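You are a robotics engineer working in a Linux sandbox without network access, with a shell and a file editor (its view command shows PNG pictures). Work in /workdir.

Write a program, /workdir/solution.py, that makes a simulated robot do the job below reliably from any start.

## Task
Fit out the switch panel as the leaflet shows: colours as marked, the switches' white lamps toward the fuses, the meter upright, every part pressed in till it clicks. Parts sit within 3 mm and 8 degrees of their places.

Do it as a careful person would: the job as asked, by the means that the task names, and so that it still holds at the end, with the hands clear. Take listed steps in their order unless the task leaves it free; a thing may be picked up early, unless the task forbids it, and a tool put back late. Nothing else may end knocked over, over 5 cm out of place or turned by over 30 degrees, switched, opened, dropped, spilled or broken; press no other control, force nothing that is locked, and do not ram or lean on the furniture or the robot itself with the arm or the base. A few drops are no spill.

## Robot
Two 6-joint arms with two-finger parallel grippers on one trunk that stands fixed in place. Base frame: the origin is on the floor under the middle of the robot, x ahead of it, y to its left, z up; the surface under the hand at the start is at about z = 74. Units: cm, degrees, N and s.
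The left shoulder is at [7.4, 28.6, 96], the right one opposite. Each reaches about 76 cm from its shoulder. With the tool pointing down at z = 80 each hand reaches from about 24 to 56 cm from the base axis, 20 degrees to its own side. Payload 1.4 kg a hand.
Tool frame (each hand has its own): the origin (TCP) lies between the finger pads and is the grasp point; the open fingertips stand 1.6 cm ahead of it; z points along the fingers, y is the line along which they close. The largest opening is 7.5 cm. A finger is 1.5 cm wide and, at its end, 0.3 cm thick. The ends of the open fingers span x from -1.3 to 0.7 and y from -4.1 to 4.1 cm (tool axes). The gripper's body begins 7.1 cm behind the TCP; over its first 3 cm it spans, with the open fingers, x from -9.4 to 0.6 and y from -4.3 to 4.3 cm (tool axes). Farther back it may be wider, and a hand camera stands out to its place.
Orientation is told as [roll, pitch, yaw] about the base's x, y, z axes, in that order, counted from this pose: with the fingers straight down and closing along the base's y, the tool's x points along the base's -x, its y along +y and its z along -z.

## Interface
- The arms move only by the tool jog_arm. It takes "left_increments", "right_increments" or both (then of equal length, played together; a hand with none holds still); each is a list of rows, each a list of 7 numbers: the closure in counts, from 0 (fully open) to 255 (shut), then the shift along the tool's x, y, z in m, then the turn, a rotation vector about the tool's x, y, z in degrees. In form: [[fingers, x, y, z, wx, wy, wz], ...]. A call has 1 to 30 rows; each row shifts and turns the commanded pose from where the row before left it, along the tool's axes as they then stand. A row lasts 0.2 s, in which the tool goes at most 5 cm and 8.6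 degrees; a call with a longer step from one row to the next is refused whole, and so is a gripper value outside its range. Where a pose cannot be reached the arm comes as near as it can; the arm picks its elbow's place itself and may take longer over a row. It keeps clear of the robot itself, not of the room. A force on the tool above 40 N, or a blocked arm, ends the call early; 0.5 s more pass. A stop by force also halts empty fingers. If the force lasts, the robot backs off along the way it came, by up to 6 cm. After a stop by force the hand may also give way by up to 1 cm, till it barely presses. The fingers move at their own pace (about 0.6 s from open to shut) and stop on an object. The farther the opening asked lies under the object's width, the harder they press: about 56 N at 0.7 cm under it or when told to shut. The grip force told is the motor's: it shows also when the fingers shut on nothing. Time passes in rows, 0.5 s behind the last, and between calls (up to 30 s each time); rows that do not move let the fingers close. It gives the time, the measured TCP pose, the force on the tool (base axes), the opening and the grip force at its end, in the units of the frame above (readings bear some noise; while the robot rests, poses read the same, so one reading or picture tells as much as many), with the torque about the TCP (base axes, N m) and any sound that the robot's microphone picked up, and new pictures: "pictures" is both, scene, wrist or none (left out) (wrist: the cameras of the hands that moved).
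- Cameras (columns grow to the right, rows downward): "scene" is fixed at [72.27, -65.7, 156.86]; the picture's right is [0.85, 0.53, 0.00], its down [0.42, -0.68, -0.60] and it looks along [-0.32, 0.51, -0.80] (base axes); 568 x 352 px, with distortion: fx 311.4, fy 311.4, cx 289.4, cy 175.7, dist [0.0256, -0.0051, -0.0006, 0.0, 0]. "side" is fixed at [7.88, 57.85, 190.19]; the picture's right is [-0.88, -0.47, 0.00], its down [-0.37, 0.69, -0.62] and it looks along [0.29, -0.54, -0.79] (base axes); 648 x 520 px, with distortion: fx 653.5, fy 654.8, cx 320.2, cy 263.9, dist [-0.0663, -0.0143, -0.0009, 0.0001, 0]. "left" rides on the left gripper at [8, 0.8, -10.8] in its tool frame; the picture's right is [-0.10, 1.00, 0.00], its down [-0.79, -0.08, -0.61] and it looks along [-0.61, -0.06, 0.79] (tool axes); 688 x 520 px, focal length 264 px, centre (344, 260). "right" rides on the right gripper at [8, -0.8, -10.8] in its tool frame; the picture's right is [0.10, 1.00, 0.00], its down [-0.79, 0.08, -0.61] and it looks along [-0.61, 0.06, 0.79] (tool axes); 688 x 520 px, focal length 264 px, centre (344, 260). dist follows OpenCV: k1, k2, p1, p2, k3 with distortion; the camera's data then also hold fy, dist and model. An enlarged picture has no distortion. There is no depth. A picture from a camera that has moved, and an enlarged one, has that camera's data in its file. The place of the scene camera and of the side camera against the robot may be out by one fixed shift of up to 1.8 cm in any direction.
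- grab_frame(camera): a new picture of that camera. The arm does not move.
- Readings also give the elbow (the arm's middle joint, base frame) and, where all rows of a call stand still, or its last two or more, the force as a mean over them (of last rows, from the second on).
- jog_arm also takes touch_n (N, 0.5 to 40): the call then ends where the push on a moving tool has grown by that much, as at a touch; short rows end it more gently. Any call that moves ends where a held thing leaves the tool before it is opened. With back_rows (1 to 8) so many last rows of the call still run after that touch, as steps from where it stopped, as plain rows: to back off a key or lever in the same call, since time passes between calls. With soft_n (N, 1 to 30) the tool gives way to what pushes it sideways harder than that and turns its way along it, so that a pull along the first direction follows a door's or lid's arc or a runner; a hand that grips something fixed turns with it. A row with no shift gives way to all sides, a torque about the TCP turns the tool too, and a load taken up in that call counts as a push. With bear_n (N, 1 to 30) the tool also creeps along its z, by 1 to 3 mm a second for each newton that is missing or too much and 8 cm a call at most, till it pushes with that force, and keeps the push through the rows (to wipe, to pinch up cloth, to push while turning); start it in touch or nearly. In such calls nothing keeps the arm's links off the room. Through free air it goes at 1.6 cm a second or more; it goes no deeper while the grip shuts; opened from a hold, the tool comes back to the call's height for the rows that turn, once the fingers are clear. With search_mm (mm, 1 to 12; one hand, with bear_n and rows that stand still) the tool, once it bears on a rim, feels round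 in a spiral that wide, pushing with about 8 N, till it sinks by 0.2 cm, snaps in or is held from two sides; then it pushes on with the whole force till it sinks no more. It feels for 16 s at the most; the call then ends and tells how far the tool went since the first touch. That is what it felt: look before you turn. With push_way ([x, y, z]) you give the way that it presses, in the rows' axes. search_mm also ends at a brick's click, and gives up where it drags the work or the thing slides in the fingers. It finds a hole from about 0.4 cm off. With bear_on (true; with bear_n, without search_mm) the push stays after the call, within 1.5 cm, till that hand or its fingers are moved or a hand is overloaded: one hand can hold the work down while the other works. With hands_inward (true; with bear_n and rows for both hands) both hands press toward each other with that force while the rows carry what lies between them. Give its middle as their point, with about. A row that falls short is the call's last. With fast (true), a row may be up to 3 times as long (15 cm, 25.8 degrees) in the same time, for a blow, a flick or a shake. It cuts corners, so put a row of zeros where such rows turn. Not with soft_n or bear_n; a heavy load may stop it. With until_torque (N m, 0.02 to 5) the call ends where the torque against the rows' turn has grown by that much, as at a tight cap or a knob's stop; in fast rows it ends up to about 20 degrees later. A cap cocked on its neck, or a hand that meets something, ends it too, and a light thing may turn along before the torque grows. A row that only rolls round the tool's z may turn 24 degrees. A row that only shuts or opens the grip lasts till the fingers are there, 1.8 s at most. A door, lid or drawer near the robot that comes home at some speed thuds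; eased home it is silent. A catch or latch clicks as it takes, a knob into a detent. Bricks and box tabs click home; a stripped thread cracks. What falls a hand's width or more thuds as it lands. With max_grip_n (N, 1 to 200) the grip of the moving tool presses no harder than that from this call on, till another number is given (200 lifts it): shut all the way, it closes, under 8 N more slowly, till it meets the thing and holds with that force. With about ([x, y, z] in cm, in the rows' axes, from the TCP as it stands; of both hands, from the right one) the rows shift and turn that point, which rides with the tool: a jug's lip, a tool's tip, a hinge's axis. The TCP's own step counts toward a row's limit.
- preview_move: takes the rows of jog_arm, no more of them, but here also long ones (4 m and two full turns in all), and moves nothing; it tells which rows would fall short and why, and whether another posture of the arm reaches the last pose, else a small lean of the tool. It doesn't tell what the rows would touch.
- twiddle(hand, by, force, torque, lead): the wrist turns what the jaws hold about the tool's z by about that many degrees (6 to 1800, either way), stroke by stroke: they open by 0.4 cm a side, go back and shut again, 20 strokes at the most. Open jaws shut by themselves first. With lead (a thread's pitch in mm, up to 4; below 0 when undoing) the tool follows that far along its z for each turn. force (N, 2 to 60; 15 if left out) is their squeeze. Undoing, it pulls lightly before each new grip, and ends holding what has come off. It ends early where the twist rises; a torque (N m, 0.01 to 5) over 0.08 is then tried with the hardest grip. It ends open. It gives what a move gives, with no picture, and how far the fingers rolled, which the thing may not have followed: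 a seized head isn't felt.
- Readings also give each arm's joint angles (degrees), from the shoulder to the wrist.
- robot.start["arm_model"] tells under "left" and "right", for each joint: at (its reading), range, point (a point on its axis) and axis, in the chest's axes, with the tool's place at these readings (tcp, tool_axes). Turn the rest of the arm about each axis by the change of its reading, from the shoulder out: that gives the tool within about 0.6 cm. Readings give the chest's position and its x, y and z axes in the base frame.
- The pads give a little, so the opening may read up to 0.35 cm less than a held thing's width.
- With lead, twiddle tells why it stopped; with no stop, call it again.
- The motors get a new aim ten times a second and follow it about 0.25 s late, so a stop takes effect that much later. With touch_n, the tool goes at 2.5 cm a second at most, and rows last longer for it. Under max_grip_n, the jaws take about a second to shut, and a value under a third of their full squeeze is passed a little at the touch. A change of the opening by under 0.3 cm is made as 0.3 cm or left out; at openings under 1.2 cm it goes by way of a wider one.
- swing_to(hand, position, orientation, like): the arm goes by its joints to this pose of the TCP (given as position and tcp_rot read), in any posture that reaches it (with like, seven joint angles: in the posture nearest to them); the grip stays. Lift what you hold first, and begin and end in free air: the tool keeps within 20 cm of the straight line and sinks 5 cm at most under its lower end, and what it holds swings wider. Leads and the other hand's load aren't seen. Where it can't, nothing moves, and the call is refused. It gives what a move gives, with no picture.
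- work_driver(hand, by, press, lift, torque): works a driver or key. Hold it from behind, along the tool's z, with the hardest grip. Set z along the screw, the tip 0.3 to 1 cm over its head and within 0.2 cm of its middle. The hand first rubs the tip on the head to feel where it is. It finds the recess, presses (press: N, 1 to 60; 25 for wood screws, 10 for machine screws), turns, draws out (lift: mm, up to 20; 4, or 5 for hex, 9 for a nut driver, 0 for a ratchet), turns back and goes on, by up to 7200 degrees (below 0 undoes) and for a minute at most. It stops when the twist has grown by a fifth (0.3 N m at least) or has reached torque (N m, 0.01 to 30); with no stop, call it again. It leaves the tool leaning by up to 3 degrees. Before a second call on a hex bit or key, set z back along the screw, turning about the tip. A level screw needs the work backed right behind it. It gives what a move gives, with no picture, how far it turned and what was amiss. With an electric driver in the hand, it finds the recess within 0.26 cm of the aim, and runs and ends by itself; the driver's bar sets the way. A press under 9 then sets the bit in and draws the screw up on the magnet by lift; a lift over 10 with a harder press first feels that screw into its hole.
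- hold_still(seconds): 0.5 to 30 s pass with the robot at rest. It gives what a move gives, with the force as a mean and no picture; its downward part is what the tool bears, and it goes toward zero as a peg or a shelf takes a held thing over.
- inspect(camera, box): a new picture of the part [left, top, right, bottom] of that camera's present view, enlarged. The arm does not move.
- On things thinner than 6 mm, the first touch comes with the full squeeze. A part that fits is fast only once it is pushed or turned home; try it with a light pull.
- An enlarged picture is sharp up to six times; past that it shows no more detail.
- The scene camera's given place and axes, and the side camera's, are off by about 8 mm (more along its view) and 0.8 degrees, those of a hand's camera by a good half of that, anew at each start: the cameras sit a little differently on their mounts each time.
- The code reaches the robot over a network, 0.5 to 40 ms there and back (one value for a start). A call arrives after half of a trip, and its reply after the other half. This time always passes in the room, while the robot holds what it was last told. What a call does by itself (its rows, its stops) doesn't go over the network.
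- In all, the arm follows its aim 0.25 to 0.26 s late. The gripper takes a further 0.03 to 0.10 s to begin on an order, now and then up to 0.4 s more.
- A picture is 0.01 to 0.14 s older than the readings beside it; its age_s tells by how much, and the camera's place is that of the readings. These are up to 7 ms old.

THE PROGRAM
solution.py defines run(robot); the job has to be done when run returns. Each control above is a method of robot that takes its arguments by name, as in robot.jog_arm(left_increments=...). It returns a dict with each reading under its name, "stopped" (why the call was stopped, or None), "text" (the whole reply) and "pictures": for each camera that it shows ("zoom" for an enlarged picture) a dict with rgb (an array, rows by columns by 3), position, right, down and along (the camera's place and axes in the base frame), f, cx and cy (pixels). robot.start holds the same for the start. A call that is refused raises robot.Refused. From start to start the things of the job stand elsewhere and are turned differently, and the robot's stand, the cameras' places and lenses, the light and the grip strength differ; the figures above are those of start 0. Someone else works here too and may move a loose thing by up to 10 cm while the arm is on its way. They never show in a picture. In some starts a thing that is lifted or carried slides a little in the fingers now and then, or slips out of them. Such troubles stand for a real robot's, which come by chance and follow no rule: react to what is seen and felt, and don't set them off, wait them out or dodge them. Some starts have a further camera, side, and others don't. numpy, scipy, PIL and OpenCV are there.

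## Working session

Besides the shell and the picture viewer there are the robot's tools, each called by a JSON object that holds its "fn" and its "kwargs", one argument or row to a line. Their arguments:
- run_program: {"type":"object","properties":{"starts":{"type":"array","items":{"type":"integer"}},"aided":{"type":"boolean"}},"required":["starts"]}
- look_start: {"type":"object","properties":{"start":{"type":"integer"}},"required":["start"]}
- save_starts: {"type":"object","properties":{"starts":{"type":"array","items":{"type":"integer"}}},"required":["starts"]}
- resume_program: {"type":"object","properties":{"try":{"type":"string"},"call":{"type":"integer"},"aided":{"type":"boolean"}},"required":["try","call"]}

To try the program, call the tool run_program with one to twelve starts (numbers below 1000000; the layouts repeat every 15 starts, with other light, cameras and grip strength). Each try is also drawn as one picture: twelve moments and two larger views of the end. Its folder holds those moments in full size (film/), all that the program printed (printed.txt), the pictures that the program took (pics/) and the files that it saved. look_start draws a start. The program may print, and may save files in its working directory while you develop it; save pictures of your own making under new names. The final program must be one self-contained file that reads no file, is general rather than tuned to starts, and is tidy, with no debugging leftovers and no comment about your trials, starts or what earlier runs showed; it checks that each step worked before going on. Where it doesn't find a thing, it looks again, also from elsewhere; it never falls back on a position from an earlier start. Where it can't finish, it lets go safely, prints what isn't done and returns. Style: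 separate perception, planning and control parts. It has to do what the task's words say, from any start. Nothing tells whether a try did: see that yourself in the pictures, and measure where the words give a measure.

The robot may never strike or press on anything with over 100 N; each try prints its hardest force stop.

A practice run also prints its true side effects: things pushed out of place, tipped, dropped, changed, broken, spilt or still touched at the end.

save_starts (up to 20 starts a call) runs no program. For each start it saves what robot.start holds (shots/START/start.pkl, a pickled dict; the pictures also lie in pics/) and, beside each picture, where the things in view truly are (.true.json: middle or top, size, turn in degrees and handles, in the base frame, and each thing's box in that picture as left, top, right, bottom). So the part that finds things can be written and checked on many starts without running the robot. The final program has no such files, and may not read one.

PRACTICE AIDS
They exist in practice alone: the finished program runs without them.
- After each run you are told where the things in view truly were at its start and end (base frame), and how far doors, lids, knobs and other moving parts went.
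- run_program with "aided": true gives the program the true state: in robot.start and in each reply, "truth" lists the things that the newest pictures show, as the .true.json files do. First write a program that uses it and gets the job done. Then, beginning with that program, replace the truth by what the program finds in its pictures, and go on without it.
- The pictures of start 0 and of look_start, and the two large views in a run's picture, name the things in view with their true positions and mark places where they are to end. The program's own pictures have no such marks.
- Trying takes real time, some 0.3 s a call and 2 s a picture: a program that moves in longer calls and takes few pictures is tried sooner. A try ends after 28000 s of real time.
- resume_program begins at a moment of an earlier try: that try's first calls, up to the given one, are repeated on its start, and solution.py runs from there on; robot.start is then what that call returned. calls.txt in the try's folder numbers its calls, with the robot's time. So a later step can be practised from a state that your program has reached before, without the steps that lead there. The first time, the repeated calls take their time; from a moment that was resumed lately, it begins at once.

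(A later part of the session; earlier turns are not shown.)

```bash
cd /workdir && wc -l src/*.py dev/*.py && ls runs | tail -5
```

```text
   105 src/a_geometry.py
   128 src/b_kinematics.py
   102 src/c_models.py
   117 src/d_catalogue.py
   276 src/e_vision.py
    79 src/f_calibration.py
   151 src/g1_routes.py
    97 src/h_control.py
    21 dev/c1.py
    20 dev/cal5.py
    30 dev/cal6.py
     9 dev/d1.py
    84 dev/dims.py
    21 dev/dv.py
    12 dev/f1.py
    31 dev/g1.py
    24 dev/k0.py
    51 dev/kin.py
    36 dev/p1.py
    97 dev/p2.py
    38 dev/p3.py
    18 dev/p4.py
    22 dev/p5.py
    33 dev/p6.py
    17 dev/plot.py
    81 dev/rob.py
    16 dev/show8.py
  1069 dev/sol.py
    35 dev/t1.py
    63 dev/x1.py
    17 dev/x2.py
    36 dev/x3.py
  2936 total
012_start4
012_start9
013_start0
013_start4
014_start0
```

```bash
cd /workdir && cat src/a_geometry.py src/b_kinematics.py
```

```text
"""Fits out the switch panel: fuses, fuse cover, switches, volt meter, power outlet, master key.

Units are cm, degrees and N. Poses are 4x4 matrices; most helpers also take stacks of them.
The file has these parts: geometry, the arms' kinematics, models of the things, perception,
planning, control, and the job itself.
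"""
import itertools

import cv2
import numpy as np
from scipy.ndimage import gaussian_filter1d
from scipy.optimize import least_squares
from scipy.spatial import ConvexHull
from scipy.spatial.transform import Rotation

# =============================================================================================
# Geometry
# =============================================================================================

EX, EY, EZ = np.eye(3)


def unit(v):
    v = np.asarray(v, float)
    return v / np.maximum(np.linalg.norm(v, axis=-1, keepdims=True), 1e-12)


def rot(vector):
    """Rotation matrices of rotation vectors in degrees."""
    v = np.radians(np.asarray(vector, float))
    angle = np.linalg.norm(v, axis=-1)[..., None, None]
    k = np.cross(np.eye(3), unit(v)[..., None, :])
    return np.eye(3) + np.sin(angle) * k + (1 - np.cos(angle)) * (k @ k)


def rotvec(matrix):
    return np.degrees(Rotation.from_matrix(matrix).as_rotvec())


def pose(rotation=np.eye(3), position=(0, 0, 0)):
    rotation, position = np.asarray(rotation, float), np.asarray(position, float)
    out = np.zeros(np.broadcast_shapes(rotation.shape[:-2], position.shape[:-1]) + (4, 4))
    out[..., :3, :3], out[..., :3, 3], out[..., 3, 3] = rotation, position, 1
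    return out


def shift(position):
    return pose(position=position)


def turn(axis, angle):
    return pose(rot(np.asarray(angle, float)[..., None] * axis))


def inv(T):
    back = np.swapaxes(T[..., :3, :3], -1, -2)
    return pose(back, -(back @ T[..., :3, 3:])[..., 0])


def apply(T, points):
    """Points (n, 3), or one point, carried by the pose or by each pose of a stack."""
    points = np.asarray(points, float)
    if points.ndim == 1:
        return T[..., :3, :3] @ points + T[..., :3, 3]
    return points @ np.swapaxes(T[..., :3, :3], -1, -2) + T[..., None, :3, 3]


def nudge(twist):
    """Pose of a rotation vector and a shift, six numbers in all."""
    twist = np.asarray(twist, float)
    return pose(rot(twist[..., :3]), twist[..., 3:])


def twist_of(T):
    return np.concatenate([rotvec(T[..., :3, :3]), T[..., :3, 3]], axis=-1)


def about(point, T):
    """The motion T, carried out about a point."""
    return shift(point) @ T @ shift(-np.asarray(point, float))


def angle_between(a, b):
    return np.degrees(np.arccos(np.clip(np.sum(unit(a) * unit(b), axis=-1), -1, 1)))


def align(a, b):
    """Smallest rotation that takes direction a to direction b."""
    axis = np.cross(a, b)
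    if np.linalg.norm(axis) < 1e-9 and np.ndim(axis) == 1:
        axis = np.cross(a, EX if abs(unit(a)[0]) < 0.9 else EY)
    return rot(unit(axis) * angle_between(a, b)[..., None])


def heading(v):
    return np.degrees(np.arctan2(v[..., 1], v[..., 0]))


def ramp(value, low, high):
    """0 at low, 1 at high, and constant beyond them."""
    return np.clip((value - low) / (high - low), 0, 1)


def corners(low, high):
    return np.array(list(itertools.product(*zip(low, high))), float)
# =============================================================================================
# Kinematics
# =============================================================================================

HANDS = ("left", "right")
SIDE = {"left": 1.0, "right": -1.0}
TOOL_DOWN = np.diag([-1.0, 1.0, -1.0])

# Six joints a side, both sides counted alike: azimuth, shoulder, elbow, wrist pitch, yaw, roll.
JOINT_AXES = np.array([EZ, EY, EY, EY, -EZ, EX])
JOINT_ORIGINS = np.array([[0, 0, 0], [2, 0, 0], [0, 0, 26.4], [24.5, 0, 6], [7.4, 0, 0], [0, 0, 0]])
JOINT_ZERO = np.array([0, 0, 90, 0, 0, 0.0])
JOINT_LOW = np.array([-148, -88, 25, -88, -88, -118.0])      # the elbow is kept bent
JOINT_HIGH = np.array([148, 118, 175, 88, 88, 118.0])
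STRAIGHT_ELBOW = np.degrees(np.arctan2(6, 24.5))
FLANGE = pose(rot([0, 90, 0]), [16.63, 0, -4.4])
LINK_MASSES = ((1, [0, 0, 13], 1.47), (2, [12, 0, 5.4], 0.98), (3, [6, 0, 2.5], 0.47),
               (4, [3.5, 0, 0], 0.4), (5, [7.6, 0, -0.9], 0.75))
GIVE = np.array([0, 0.05, 0.05, 0.35, 0.4, 0.4])          # degrees a N m, behind the encoders


def links(q):
    """Frames of the six links and of the tool, from the arm's foot."""
    q = np.asarray(q, float) - JOINT_ZERO
    frames, T = [], np.eye(4)
    for j in range(6):
        T = T @ pose(rot(q[..., j, None] * JOINT_AXES[j]), JOINT_ORIGINS[j])
        frames.append(T)
    return frames + [T @ FLANGE]


def solve_joints(T):
    """Joint angles, elbow up, for tool poses from the arm's foot; NaN where out of reach."""
    wrist = T @ inv(FLANGE)
    centre = wrist[..., :3, 3]
    azimuth = heading(centre)
    R = rot(-azimuth[..., None] * EZ) @ wrist[..., :3, :3]
    yaw = np.arcsin(np.clip(-R[..., 1, 0], -1, 1))
    pitch = np.arctan2(-R[..., 2, 0], R[..., 0, 0])
    roll = np.arctan2(-R[..., 1, 2], R[..., 1, 1])
    out = np.hypot(centre[..., 0], centre[..., 1]) - 2 - 7.4 * np.cos(pitch)
    up = centre[..., 2] + 7.4 * np.sin(pitch)
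    upper, fore = 26.4, np.hypot(24.5, 6)
    cosine = (out ** 2 + up ** 2 - upper ** 2 - fore ** 2) / (2 * upper * fore)
    bend = np.arccos(np.where(np.abs(cosine) <= 1, cosine, np.nan))
    shoulder = np.degrees(np.arctan2(out, up)
                          - np.arctan2(fore * np.sin(bend), upper + fore * np.cos(bend)))
    elbow = np.degrees(bend) + STRAIGHT_ELBOW
    return np.stack([azimuth, shoulder, elbow, np.degrees(pitch) - shoulder - elbow + 90,
                     np.degrees(yaw), np.degrees(roll)], axis=-1)


def jacobian(frames, point):
    """Turn and shift (rad, cm) of a point that rides on the tool, for a radian of each joint."""
    axes = np.stack([frames[j][..., :3, :3] @ JOINT_AXES[j] for j in range(6)], axis=-2)
    arms = np.stack([point - frames[j][..., :3, 3] for j in range(6)], axis=-2)
    return np.swapaxes(np.concatenate([axes, np.cross(axes, arms)], axis=-1), -1, -2)


def gravity_torque(q):
    frames = links(q)
    torque = np.zeros(np.shape(q))
    for link, centre, mass in LINK_MASSES:
        lift = jacobian(frames, apply(frames[link], centre))[..., 5, :link + 1]
        torque[..., :link + 1] -= 0.0981 * mass * lift
    return torque


def joint_margin(q):
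    """Degrees left to the nearest joint limit; -1 if unreachable."""
    return np.nan_to_num(np.minimum(q - JOINT_LOW, JOINT_HIGH - q).min(axis=-1), nan=-1)


def reading_pose(reply, hand):
    rotation = Rotation.from_euler("xyz", reply[hand + "_tcp_rot"], degrees=True).as_matrix()
    return pose(rotation @ TOOL_DOWN, reply[hand + "_position"])


def camera_pose(picture):
    axes = np.array([picture["right"], picture["down"], picture["along"]], float).T
    return pose(Rotation.from_matrix(axes).as_matrix(), picture["position"])


class Chain:
    """One arm: where its readings say it is, and where it truly is once calibrated."""

    # Spread of the unknowns: the foot's pose, the joints' zeros, the camera's pose on the hand.
    SPREAD = np.array([0.4, 1.2, 0.5] + [1.0] * 3 + [0.5, 1, 1, 3, 2, 3] + [0.4] * 3 + [0.5] * 3)

    def __init__(self, start, hand):
        self.hand = hand
        points = np.array(start["arm_model"][hand]["point"])
        chest = np.round(start["chest position"], 1)
        self.foot = shift(chest + [points[0, 0], points[0, 1], points[1, 2]])
        self.given_mount = inv(reading_pose(start, hand)) @ camera_pose(start["pictures"][hand])
        self.fingertips = []        # pairs of a point on the tool and its ray in the camera
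        self.set_errors(np.zeros(18))

    def set_errors(self, errors):
        self.errors = errors
        self.base = self.foot @ nudge(errors[:6])
        self.zeros = errors[6:12]
        self.mount = self.given_mount @ nudge(errors[12:])

    def read_joints(self, reply):
        """The joint readings, refined by the tool's position, which is told more finely."""
        q = np.array(reply[self.hand + "_joint angles"], float)[[0, 1, 3, 4, 5, 6]]
        q[4] -= 90
        if self.hand == "left":
            q *= [-1, 1, 1, 1, -1, -1]
        frames = links(q)
        J = np.radians(jacobian(frames, frames[-1][:3, 3])[3:])
        miss = np.array(reply[self.hand + "_position"]) - apply(self.foot, frames[-1][:3, 3])
        return q + J.T @ np.linalg.solve(J @ J.T + 0.1 * np.eye(3), miss)

    def nominal(self, q):
        """The tool's pose as the robot itself reckons it."""
        return self.foot @ links(q)[-1]

    def frames(self, q):
        return [self.base @ T for T in links(q + self.zeros + GIVE * gravity_torque(q))]

    def tool(self, q):
        return self.frames(q)[-1]

    def joints_for(self, T):
        q = solve_joints(inv(self.base) @ T) - self.zeros
        return q - GIVE * gravity_torque(q)
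```

```bash
cd /workdir && cat src/c_models.py src/d_catalogue.py
```

```text
# =============================================================================================
# Models of the things
# =============================================================================================


class Prism:
    """A convex outline drawn up from one height to another. Without thickness it is a print."""

    def __init__(self, colour, outline, bottom, top, bevel=0.0):
        self.colour, self.bottom, self.top, self.bevel = colour, bottom, top, bevel
        self.outline = np.asarray(outline, float)
        self.flat = bottom == top
        ring = np.c_[self.outline, np.zeros(len(outline))]
        self.vertices = np.r_[ring + bottom * EZ, ring + top * EZ]
        self.sides = unit(np.cross(np.roll(ring, -1, axis=0) - ring, EZ))
        self.planes = np.r_[np.c_[self.sides, -np.sum(self.sides * ring, axis=1)],
                            [[0, 0, -1, bottom], [0, 0, 1, -top]]]

    def edges(self):
        """The ends of each edge's core line, and the normals of the faces that meet there."""
        count = len(self.sides)
        before = np.roll(self.sides, 1, axis=0)
        inward = (self.sides + before) / (1 + np.sum(self.sides * before, axis=1, keepdims=True))
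        low = self.vertices[:count] - self.bevel * (inward - EZ)
        high = self.vertices[count:] - self.bevel * (inward + EZ)
        for i in range(count):
            j = (i + 1) % count
            if self.flat:
                yield high[i], high[j], self.sides[i] + 1e3 * EZ, self.sides[i] - 1e3 * EZ
            else:
                yield high[i], high[j], self.sides[i], EZ
                yield low[i], low[j], self.sides[i], -EZ
                yield low[i], high[i], self.sides[i], before[i]


def block(colour, width, depth, bottom, top, at=(0, 0), bevel=0.0):
    outline = np.array([[-1, -1], [1, -1], [1, 1], [-1, 1]]) * [width / 2, depth / 2]
    return Prism(colour, outline + at, bottom, top, bevel)


def disc(colour, diameter, bottom, top, at=(0, 0), bevel=0.0):
    angles = np.radians(np.arange(0, 360, 9))
    outline = diameter / 2 * np.c_[np.cos(angles), np.sin(angles)]
    return Prism(colour, outline + at, bottom, top, bevel)


def frame(colour, width, depth, wall, bottom, top):
    return ([block(colour, width, wall, bottom, top, (0, s * (depth - wall) / 2)) for s in (-1, 1)]
            + [block(colour, wall, depth, bottom, top, (s * (width - wall) / 2, 0)) for s in (-1, 1)])


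class Shape:
    """A stack of prisms, with points spread along its edges for fitting it to pictures."""

    def __init__(self, prisms, spacing=0.16):
        self.prisms = prisms
        self.solids = [prism for prism in prisms if not prism.flat]
        self.vertices = np.concatenate([prism.vertices for prism in self.solids])
        self.low, self.high = self.vertices.min(axis=0), self.vertices.max(axis=0)
        self.centre = (self.low + self.high) / 2
        self.radius = np.linalg.norm(self.vertices - self.centre, axis=1).max()
        rows = []
        for number, prism in enumerate(prisms):
            for start, end, first, second in prism.edges():
                length = np.linalg.norm(end - start)
                count = int(np.clip(length / spacing, 1, 24))
                for part in (np.arange(count) + 1) / (count + 1):
                    rows.append([*start + part * (end - start), *unit(end - start), *first, *second,
                                 prism.bevel, number])
        rows = np.array(rows)
        self.core, self.along, self.first, self.second = np.split(rows[:, :12], 4, axis=1)
        self.bevel, self.owner = rows[:, 12], rows[:, 13].astype(int)
        self.colour = np.array([prism.colour for prism in prisms])[self.owner]
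        self.printed = np.array([prism.flat for prism in prisms])[self.owner]


def ray_entry(planes, eye, points, grown=0.0):
    """Share of the way from the eye to each point at which a convex body is met; inf if never."""
    start = planes[:, :3] @ eye + planes[:, 3] - grown
    slope = (points - eye) @ planes[:, :3].T
    slope[np.abs(slope) < 1e-9] = 1e-9
    share = -start / slope
    near = np.where(slope < 0, share, 0).max(axis=1, initial=0)
    far = np.where(slope > 0, share, np.inf).min(axis=1)
    return np.where(near < far, near, np.inf)


def moved_planes(T, planes):
    normals = planes[:, :3] @ T[:3, :3].T
    return np.c_[normals, planes[:, 3] - normals @ T[:3, 3]]


def hull_planes(points):
    return np.unique(np.round(ConvexHull(points).equations, 5), axis=0)


def rest_pose(shape, down):
    """The shape on a level top, centred over the origin, on its stable face nearest to down."""
    planes = hull_planes(shape.vertices)
    face = planes[np.argmax(planes[:, :3] @ unit(down))]
    T = pose(align(face[:3], -EZ), [0, 0, -face[3]])
    return shift(-apply(T, shape.centre) * [1, 1, 0]) @ T
# The panel's frame: origin in the middle of its face, x along it, y toward the fuses, z up.
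# A part's frame: origin in the middle of the end that goes in first, axes as the panel's.

TABLE = 74.0
PANEL_HEIGHT = 3.8
RAIL_HEIGHT = 0.95
COLUMNS = (-10.5, -6.5, -2.5, 1.5)
SWITCH_COLOURS = ("yellow", "blue", "green", "red")
FUSE_COLOURS = ("orange", "red", "blue", "yellow")
SWITCH_ROW, FUSE_ROW = -2.0, 4.0
COVER_AT, METER_AT, OUTLET_AT, KEY_AT = (-4.5, FUSE_ROW), (8.8, 3.6), (10.6, -2.0), (5.8, -2.0)


def panel_shape():
    arc = np.radians(np.arange(0, 91, 30))
    outline = [0.57 * np.c_[np.cos(arc + k * np.pi / 2), np.sin(arc + k * np.pi / 2)]
               + np.multiply(signs, [12.92, 6.22])
               for k, signs in enumerate([(1, 1), (-1, 1), (-1, -1), (1, -1)])]
    prisms = [Prism("black", np.concatenate(outline), 0.18 - PANEL_HEIGHT, 0),
              block("hole", 15.4, 1.4, 0, RAIL_HEIGHT, COVER_AT),
              block("hole", 1.245, 0.845, 0, 0, KEY_AT), block("hole", 4.445, 2.445, 0, 0, METER_AT),
              disc("hole", 2.845, 0, 0, OUTLET_AT)]
    for x, switch, fuse in zip(COLUMNS, SWITCH_COLOURS, FUSE_COLOURS):
        prisms += [block("hole", 2.045, 3.645, 0, 0, (x, SWITCH_ROW)),
                   block("hole", 1.945, 0.545, RAIL_HEIGHT, RAIL_HEIGHT, (x, FUSE_ROW)),
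                   block(switch, 2.43, 0.43, 0.02, 0.02, (x, -4.6)),
                   block(fuse, 0.84, 0.84, 0.02, 0.02, (x - 0.9, 2.0))]
    return Shape(prisms, spacing=0.25)


def fuse_shape(colour):
    blades = [block("metal", 0.53, 0.02, 0, 0.67, (x, 0)) for x in (-0.475, 0.475)]
    return Shape([block(colour, 1.9, 0.5, 0.67, 1.9, bevel=0.06)] + blades, spacing=0.09)


def switch_shape(colour):
    return Shape([block(colour, 2.0, 3.6, 0, 2.0, bevel=0.11),
                  block("black", 2.4, 4.2, 1.98, 2.31, bevel=0.1),
                  block(colour, 1.96, 3.4, 2.3, 3.5, bevel=0.2),
                  block("white", 1.17, 0.83, 3.51, 3.51, (0, 0.955))])


def meter_shape():
    scale = [block(colour, 1.24, 0.45, 2.83, 2.83, (x, 0.65))
             for colour, x in (("red", -1.24), ("yellow", 0), ("green", 1.24))]
    return Shape([block("black", 4.4, 2.4, 0, 1.8, bevel=0.11),
                  block("black", 5.0, 3.0, 1.8, 2.8, bevel=0.12),
                  block("white", 4.45, 2.44, 2.82, 2.82)] + scale)


PANEL = panel_shape()
COVER = Shape(frame("white", 16.08, 2.12, 0.29, 0, 0.38) + frame("white", 16.0, 2.03, 0.28, 2.35, 2.38))
OUTLET = Shape([disc("black", 2.8, 0, 1.94, bevel=0.1), disc("black", 3.6, 1.94, 3.0),
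                disc("metal", 2.39, 3.0, 3.0), disc("black", 1.95, 3.01, 3.01)])
KEY = Shape([block("red", 3.0, 0.66, 1.9, 3.8, bevel=0.17), disc("red", 2.0, 1.6, 1.9),
             block("red", 1.19, 0.79, 0, 1.6, bevel=0.08)])
WOODEN_BLOCK = Shape([block("timber", 19.0, 5.0, 0, 1.7), block("hole", 1.3, 0.9, 1.7, 1.7, (7, 0))]
                     + [block("hole", 2.0, 0.6, 1.7, 1.7, (x, 0)) for x in (-7, -3.5, 0, 3.5)], 0.25)


# The hand, in the tool's frame. A finger's outline as x, z, and its thickness at each z.
FINGER_OUTLINE = np.array([[0.6, -7.1], [0.6, 1.58], [-0.48, 1.58], [-1.65, 0], [-3.3, -2], [-5, -4],
                           [-9.4, -5.6], [-9.4, -7.1]])
FINGER_THICKNESS = ([-7.1, -5.5, -3.5, -1.5, 0, 1.58], [2.35, 2.35, 1.45, 0.75, 0.42, 0.28])
PALM = corners([-9.4, -4.6, -10.1], [0.6, 4.6, -7.1])
WIDEST = 7.5


def finger_points(outline, opening):
    """Points on the inner and outer faces of the two fingers."""
    x, z = outline.T
    thickness = np.interp(z, *FINGER_THICKNESS)
    return [np.concatenate([np.c_[x, side * (opening / 2 + share * thickness), z] for share in (0, 1)])
            for side in (-1, 1)]


def hand_blinds(tool, opening):
    """The fingers and the palm as convex bodies."""
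    tips = finger_points(np.r_[FINGER_OUTLINE[1:6], [[0.6, -4]]], opening)
    roots = finger_points(np.r_[FINGER_OUTLINE[[0, 5, 6, 7]], [[0.6, -4]]], opening)
    return [moved_planes(tool, hull_planes(points)) for points in tips + roots + [PALM]]


def dense_outline():
    points = []
    for start, end in zip(FINGER_OUTLINE[:-1], FINGER_OUTLINE[1:]):
        share = 0.0
        while share < 1:
            points.append(start + share * (end - start))
            share += np.interp(points[-1][1], [-5, 0], [1.6, 0.45]) / np.linalg.norm(end - start)
    return np.array(points + [[-0.3, 0.5], [-0.8, -0.7], [-1.3, -2], [-2, -3.5]])


DENSE_OUTLINE = dense_outline()
HAND_BALLS = np.array(
    [[x, y, -8.6, 1.7] for x in (-8.2, -5.7, -3.2, -0.7) for y in (-3.4, -1.1, 1.1, 3.4)]
    + [[-4.4, 0, z, 3.3] for z in (-12, -14.5, -17, -19.5)]
    + [[x, 0, -12.3, 1.0] for x in (0, 2, 4, 6)] + [[8.7, y, -11.8, 1.9] for y in (-0.8, 0.8)])
LINK_BALLS = {1: [[0, 0, z, 4.5] for z in (8, 14, 20, 26)],
              2: [[x, 0, 6, 4.2] for x in (0, 6, 12, 18, 24.5)],
              3: [[3.5, 0, 0, 4], [7.4, 0, 0, 3.8], [7.4, 0, 4, 3.6], [7.4, 0, 7, 3.6]]}


def hand_balls(opening):
    """The hand as points with radii."""
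    fingers = np.concatenate(finger_points(DENSE_OUTLINE, opening))
    return np.r_[np.c_[fingers, np.zeros(len(fingers))], HAND_BALLS]


def carried(T, balls):
    balls = np.asarray(balls, float)
    points = apply(T, balls[:, :3])
    return np.concatenate([points, np.broadcast_to(balls[:, 3:], points.shape[:-1] + (1,))], -1)


def link_balls(frames):
    return np.concatenate([carried(frames[link], balls) for link, balls in LINK_BALLS.items()], -2)
```

```bash
cd /workdir && cat src/e_vision.py src/f_calibration.py
```

```text
# =============================================================================================
# Perception: pictures, colours, and the fitting of shapes
# =============================================================================================

# Tints, told by log(red / green) and log(blue / green) against the bench's wood:
# direction and its tolerance in degrees, and the strength from which the tint counts.
TINTS = {"red": (0, 28, 0.5), "orange": (-60, 17, 0.45), "yellow": (-90, 11, 0.5),
         "green": (198, 28, 0.45), "blue": (126, 24, 0.8)}
NEUTRAL = np.array([-0.2, 0.33])
WOOD = np.array([190.0, 152.0, 106.0])


def wood_colour(rgb):
    hsv = cv2.cvtColor(rgb, cv2.COLOR_RGB2HSV)
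    wooden = cv2.inRange(hsv, (9, 60, 70), (25, 180, 255)) > 0
    return np.median(rgb[wooden], axis=0) if wooden.mean() > 0.1 else None


def level(colour, logs):
    """A measure that is higher on things of this colour than around them."""
    red, green, blue = np.moveaxis(logs, -1, 0)
    if colour in TINTS:
        way = np.radians(TINTS[colour][0])
        return (red - green) * np.cos(way) + (blue - green) * np.sin(way)
    if colour in ("black", "hole"):
        return -np.maximum(np.maximum(red, green - 0.2), blue - 0.55)
    if colour == "white":
        return np.minimum(np.minimum(red + 0.55, green + 0.35), blue)
    if colour == "timber":
        return 2 * green
    return 2 * (blue - 0.6 * red)


def likeness(colour, logs):
    """From 0 to 1: how surely a pixel has this colour."""
    red, green, blue = np.moveaxis(logs, -1, 0)
    tint = np.stack([red - green, blue - green], axis=-1)
    if colour in TINTS:
        way, tolerance, strength = TINTS[colour]
        off = np.abs((heading(tint) - way + 180) % 360 - 180)
        return (ramp(level(colour, logs), 0.6 * strength, 1.4 * strength)
                * ramp(off, 1.4 * tolerance, 0.6 * tolerance))
    grey = ramp(np.linalg.norm(tint - NEUTRAL, axis=-1), 0.36, 0.2)
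    if colour == "hole":
        return ramp(level(colour, logs), 0.8, 1.3)
    if colour == "black":
        darkness = level(colour, logs)
        return np.maximum(ramp(darkness, 1.0, 1.4), grey * ramp(darkness, 0.3, 0.7))
    if colour == "timber":
        return ramp(np.linalg.norm(tint, axis=-1), 0.25, 0.12) * ramp(green, -0.9, -0.5)
    return grey * (ramp(green, -0.4, 0.0) if colour == "white" else ramp(green, -0.9, -0.5))


class View:
    """A picture, its camera's pose, and the convex bodies that may hide things in it."""

    def __init__(self, rgb, lens, camera, wood, blinds=()):
        self.rgb, self.lens, self.camera, self.wood = rgb, lens, camera, wood
        self.blinds = list(blinds)
        self.eye = camera[:3, 3]
        self.size = np.array(rgb.shape[1::-1])

    def logs(self, rgb):
        return np.log(rgb + 12.0) - np.log(self.wood + 12.0)

    def project(self, points):
        local = apply(inv(self.camera), points)
        return local[..., :2] / np.maximum(local[..., 2:], 1e-3) * self.lens[0, 0] + self.lens[:2, 2]

    def rays(self, pixels):
        flat = (np.asarray(pixels, float) - self.lens[:2, 2]) / self.lens[0, 0]
        return unit(np.concatenate([flat, np.ones_like(flat[..., :1])], -1) @ self.camera[:3, :3].T)

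    def on_level(self, pixels, height):
        """Where these pixels' rays meet a level plane."""
        rays = self.rays(pixels)
        return self.eye + rays * ((height - self.eye[2]) / np.minimum(rays[..., 2:], -1e-3))

    def shows(self, points, border=2.0, grown=0.1):
        pixels = self.project(points)
        seen = np.all((pixels > border) & (pixels < self.size - 1 - border), axis=-1)
        for planes in self.blinds:
            seen &= ray_entry(planes, self.eye, points, grown) > 1
        return seen

    def sample(self, pixels):
        pixels = pixels.astype(np.float32)
        if not hasattr(self, "smooth"):
            self.smooth = cv2.GaussianBlur(self.rgb.astype(np.float32), (0, 0), 0.7)
        return cv2.remap(self.smooth, pixels[..., 0], pixels[..., 1], cv2.INTER_LINEAR,
                         borderMode=cv2.BORDER_REPLICATE)


def outline_points(shape, T, view):
    """The points of the shape's outlines that the view shows, with tangent, outward way, colour."""
    eye = apply(inv(T), view.eye)
    ray = unit(shape.core - eye)
    kept = np.nonzero(np.sum(ray * shape.first, axis=1) * np.sum(ray * shape.second, axis=1) < 0)[0]
    along, owner, colour = shape.along[kept], shape.owner[kept], shape.colour[kept]
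    outward = unit(np.cross(along, ray[kept]))
    first, second = shape.first[kept], shape.second[kept]
    outward *= np.sign(np.sum(outward * (first + second), axis=1, keepdims=True))
    face = np.where(np.sum(outward * (first - second), axis=1, keepdims=True) > 0, first, second)
    points = shape.core[kept] + shape.bevel[kept, None] * face
    seen = view.shows(apply(T, points)) & (np.abs(np.sum(along * ray[kept], axis=1)) < 0.99)
    for number, prism in enumerate(shape.prisms):
        if not prism.flat:
            hidden = ray_entry(prism.planes, eye, points, -0.015) < 1
            merged = np.isfinite(ray_entry(prism.planes, eye, points + 0.05 * outward))
            merged &= (colour == prism.colour) & ~shape.printed[kept]
            seen &= (owner == number) | ~(hidden | merged)
    return points[seen], along[seen], outward[seen], colour[seen]


def find_edges(shape, T, view, reach):
    """Looks across the shape's outlines, up to reach cm to each side, for the picture's edges.

    Gives the outline points, their pixel normals, the pixels found, the pixels per cm there,
    and whether an edge was found.
    """
    points, along, outward, colour = outline_points(shape, T, view)
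    if not len(points):
        return points, np.zeros((0, 2)), np.zeros((0, 2)), np.zeros(0), np.zeros(0, bool)
    pixels = view.project(apply(T, points))
    tangent = unit(view.project(apply(T, points + 0.01 * along)) - pixels)
    normal = (view.project(apply(T, points + 0.01 * outward)) - pixels) / 0.01
    normal -= tangent * np.sum(normal * tangent, axis=1, keepdims=True)
    scale, normal = np.linalg.norm(normal, axis=1), unit(normal)
    step = np.maximum(reach * scale / 14, 0.5)
    places = np.arange(-18, 19)
    lines = pixels[:, None] + (step[:, None] * places)[..., None] * normal[:, None]
    rgb = sum(view.sample(lines + side * tangent[:, None]) for side in (-1.5, 0, 1.5)) / 3
    logs = view.logs(rgb)
    levels = np.zeros(rgb.shape[:2])
    for name in set(colour):
        levels[colour == name] = level(name, logs[colour == name])
    fall = -gaussian_filter1d(levels, 1.6, axis=1, order=1)
    contrast = np.linalg.norm(gaussian_filter1d(rgb, 1.4, axis=1, order=1), axis=2)
    merit = np.sqrt(np.clip(fall, 0, None) * contrast) * np.exp(-0.5 * (places / 14) ** 2)
    rough = merit.argmax(axis=1)
    best = np.where(np.abs(places - places[rough, None]) <= 3, contrast, -1).argmax(axis=1)
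    best = np.clip(best, 1, len(places) - 2)
    rows = np.arange(len(points))
    before, peak, after = (contrast[rows, best + k] for k in (-1, 0, 1))
    fine = np.clip(0.5 * (before - after) / np.minimum(before - 2 * peak + after, -1e-6), -1, 1)
    found = (peak >= np.maximum(before, after)) & (peak > 1.2) & (fall[rows, rough] > 0.02)
    found &= np.abs(places[best]) < 16
    return points, normal, pixels + ((places[best] + fine) * step)[:, None] * normal, scale, found


class Fit:
    """A fitted pose, its information matrix, and the share of the outlines that bear it out."""

    def __init__(self, T, information, share, count):
        self.pose, self.information, self.share, self.count = T, information, share, count


def fit_shape(shape, guess, views, spread, reaches=(0.4, 0.25, 0.12, 0.07, 0.05), expected=None):
    """Moves the shape till its outlines lie on the views' edges.

    spread tells how far the pose may lie from the expected one: degrees about the world's axes,
    then cm along them at the shape's centre. A seventh unknown takes up the swelling of bright
    or dark things by blur, which would otherwise pass for distance.
    """
    expected = guess if expected is None else expected
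    prior = np.diag(1 / np.r_[spread, 0.5] ** 2)
    T, swelling = guess, 0.0
    for reach in reaches:
        edges = [find_edges(shape, T, view, reach) for view in views]
        for _ in range(3):
            centre = apply(T, shape.centre)
            rows, misses, noises = [], [], []
            for view, (points, normal, pixels, scale, found) in zip(views, edges):
                world = apply(T, points[found])
                local = apply(inv(view.camera), world)
                normal, depth = normal[found], local[:, 2:]
                slope = np.c_[normal, -np.sum(normal * local[:, :2], axis=1) / depth[:, 0]]
                slope = slope * view.lens[0, 0] / depth @ view.camera[:3, :3].T
                rows.append(np.c_[np.radians(np.cross(world - centre, slope)), slope,
                                  np.ones(len(world))])
                misses.append(np.sum((pixels[found] - view.project(world)) * normal, axis=1))
                noises.append(np.hypot(0.6, (0.008 + reach / 8) * scale[found]))
            rows, misses, noises = map(np.concatenate, (rows, misses, noises))
            misses -= swelling
            weight = 1 / (noises ** 2 + misses ** 2) / 4
            information = rows.T @ (weight[:, None] * rows)
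            strayed = np.r_[rotvec(T[:3, :3] @ expected[:3, :3].T),
                            centre - apply(expected, shape.centre), swelling]
            step = np.linalg.solve(information + prior, rows.T @ (weight * misses) - prior @ strayed)
            T, swelling = about(centre, nudge(step[:6])) @ T, swelling + step[6]
    count = sum(len(found) for *_, found in edges)
    coupling = information[:6, 6]
    information = information[:6, :6] - np.outer(coupling, coupling) / (information + prior)[6, 6]
    return Fit(T, information, np.sum(np.abs(misses) < 2 * noises) / max(count, 1), count)


class Patch(View):
    """The part of a view around a point, as a camera aimed at that point would show it."""

    def __init__(self, view, point, radius, density):
        half = int(radius * density) + 1
        focal = density * np.linalg.norm(point - view.eye)
        axes = align(view.camera[:3, 2], point - view.eye) @ view.camera[:3, :3]
        lens = np.array([[focal, 0, half], [0, focal, half], [0, 0, 1]])
        super().__init__(np.zeros((2 * half + 1,) * 2 + (3,)), lens, pose(axes, view.eye), view.wood)
        grid = np.stack(np.meshgrid(*[np.arange(2 * half + 1)] * 2), axis=-1).reshape(-1, 2)
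        points = self.eye + self.rays(grid) * focal / density
        self.rgb = view.sample(view.project(points).reshape(*self.size, 2))
        self.clear = view.shows(points).reshape(self.size).astype(np.float32)
        self.maps = {}

    def likeness(self, colour):
        if colour not in self.maps:
            self.maps[colour] = likeness(colour, self.logs(self.rgb)).astype(np.float32) * self.clear
        return self.maps[colour]

    def paint(self, shape, T):
        """For each colour the pixels where the shape would show it, and the rim around them all."""
        height = apply(inv(T), self.eye)[2]
        names = sorted(set(shape.colour))
        canvas = np.zeros(self.size, np.uint8)
        for prism in sorted(shape.prisms, key=lambda p: (
                -abs(height - np.clip(height, p.bottom, p.top)), p.flat == (height > p.top))):
            pixels = np.clip(self.project(apply(T, prism.vertices)), -2000, 2000)
            cv2.fillConvexPoly(canvas, cv2.convexHull(np.round(pixels * 8).astype(np.int32)),
                               names.index(prism.colour) + 1, shift=3)
        rim = (cv2.dilate(canvas, np.ones((7, 7))) > 0) & (canvas == 0)
        return {name: canvas == number + 1 for number, name in enumerate(names)}, rim

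    def terms(self, shape, T):
        """Pairs of evidence and mask; their products add up to the support for this pose."""
        masks, rim = self.paint(shape, T)
        terms = [(2 * self.likeness(name) - 0.7 * self.clear - 0.3, mask)
                 for name, mask in masks.items()]
        return terms + [(-self.likeness(shape.prisms[0].colour), rim)]

    def support(self, shape, T):
        """How well the colours bear the pose out, from -1 to 1, and the share of it in sight."""
        terms = self.terms(shape, T)
        body = np.any([mask for _, mask in terms[:-1]], axis=0)
        in_sight = self.clear[body].sum()
        total = sum((evidence * self.clear)[mask].sum() for evidence, mask in terms)
        return total / max(in_sight, 1), in_sight / max(body.sum(), 1)

    def slide(self, shape, T):
        """The level shift of the shape that the colours bear out best, and the support for it."""
        terms = self.terms(shape, T)
        left, top, width, height = cv2.boundingRect(terms[-1][1].astype(np.uint8))
        if not width:
            return -np.inf, T
        window = np.s_[top:top + height, left:left + width]
        total = sum(cv2.matchTemplate(evidence, mask[window].astype(np.float32), cv2.TM_CCORR)
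                    for evidence, mask in terms if mask.any())
        _, best, _, corner = cv2.minMaxLoc(total)
        centre = apply(T, shape.centre)
        moved = self.on_level(self.project(centre) + corner - [left, top], centre[2])
        return best, shift(moved - centre) @ T


def patch_for(shape, view, point, slack, fineness=1.0):
    return Patch(view, point, 1.15 * shape.radius + slack, fineness * max(24 / shape.radius, 6))


def rough_poses(shape, rests, view, near, slack, count=4):
    """The likeliest few unlike poses of a shape that rests on a level top close to a point."""
    patch = patch_for(shape, view, near + EZ * (apply(rests[0], shape.centre)[2]), slack)
    step = 12 if shape.radius < 5 else 4
    tried = []
    for rest, yaw in itertools.product(rests, range(0, 360, step)):
        tried.append(patch.slide(shape, shift(near) @ turn(EZ, yaw) @ rest))
    chosen = []
    for _, T in sorted(tried, key=lambda item: -item[0]):
        if len(chosen) < count and all(np.linalg.norm(rotvec(T[:3, :3].T @ other[:3, :3])) > 2.5 * step
                                       for other in chosen):
            chosen.append(T)
    return chosen
# =============================================================================================
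# Perception: calibrating the arms on the panel
# =============================================================================================

JOINT_PLAY = 0.1        # degrees that a joint may lie off its reading by chance


class Sighting:
    """The panel as a hand's camera saw it, and the joint readings that went with it."""

    def __init__(self, chain, q, fit):
        self.chain, self.q = chain, q
        frames = chain.frames(q)
        self.in_camera = inv(frames[-1] @ chain.mount) @ fit.pose
        J = jacobian(frames, apply(fit.pose, PANEL.centre))
        J[3:] = np.radians(J[3:])
        scatter = np.linalg.inv(fit.information + 1e-3 * np.eye(6)) + JOINT_PLAY ** 2 * J @ J.T
        scatter += np.diag([0.04] * 3 + [0.015] * 3) ** 2
        self.whitening = np.linalg.cholesky(np.linalg.inv(scatter)).T


def find_fingertip(view, tool, tip):
    """The camera's ray to a fingertip that stands out against the bench, or None."""
    patch = Patch(view, apply(tool, tip), 1.0, 100)
    patch.clear[:] = 1
    dark = (patch.likeness("black") > 0.5).astype(np.uint8)
    _, labels, stats, _ = cv2.connectedComponentsWithStats(dark)
    if len(stats) != 2 or not dark[-1].any():
        return None
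    rows, columns = np.nonzero(dark)
    crest = rows < rows.min() + 8
    if rows.min() < 10 or not 10 < np.ptp(columns[crest]) < 40:
        return None
    ray = patch.rays([columns[crest].mean(), rows.min()])
    return view.camera[:3, :3].T @ ray


def panel_pose(x, y, yaw):
    return pose(rot(yaw * EZ), [x, y, TABLE + PANEL_HEIGHT])


def calibrate(sightings, panel):
    """Sets the arms' errors so that all sightings agree, and gives the panel's pose."""
    chains = list({id(sighting.chain): sighting.chain for sighting in sightings}.values())
    groups = [[s for s in sightings if s.chain is chain] for chain in chains]

    def misses(x):
        panel, out = panel_pose(*x[:3]), []
        for chain, group, errors in zip(chains, groups, np.split(x[3:], len(chains))):
            chain.set_errors(errors)
            seen = (chain.tool(np.array([s.q for s in group])) @ chain.mount
                    @ np.array([s.in_camera for s in group]))
            miss = np.c_[rotvec(seen[:, :3, :3] @ panel[:3, :3].T),
                         apply(seen, PANEL.centre) - apply(panel, PANEL.centre)]
            miss = (np.array([s.whitening for s in group]) @ miss[..., None])[..., 0]
            out += [(miss / (1 + np.mean(miss ** 2, axis=1, keepdims=True) / 9) ** 0.25).ravel(),
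                    errors / chain.SPREAD]
            out += [np.cross(apply(inv(chain.mount), tip), ray) / 0.03 for tip, ray in chain.fingertips]
        return np.concatenate(out)

    start = np.concatenate([[*panel[:2, 3], heading(panel[:3, 0])]] + [c.errors for c in chains])
    best = least_squares(misses, start, method="lm").x
    misses(best)
    return panel_pose(*best[:3])


def most_telling(chain, known, choices):
    """Of these joint angles, the ones at which one more sighting would tell the most."""
    errors, joints = chain.errors, np.concatenate([np.reshape(known, (-1, 6)), choices])
    back = inv(chain.tool(joints) @ chain.mount)
    slopes = []
    for change in np.diag(chain.SPREAD * 0.01):
        chain.set_errors(errors + change)
        slopes.append(twist_of(back @ chain.tool(joints) @ chain.mount) * 100)
    chain.set_errors(errors)
    J = np.stack(slopes, axis=-1) / np.array([0.15] * 3 + [0.06] * 3)[:, None]
    gains = np.swapaxes(J, 1, 2) @ J
    sofar = np.eye(len(errors)) + gains[:len(known)].sum(axis=0)
    return choices[np.argmax(np.linalg.slogdet(sofar + gains[len(known):])[1])]
```

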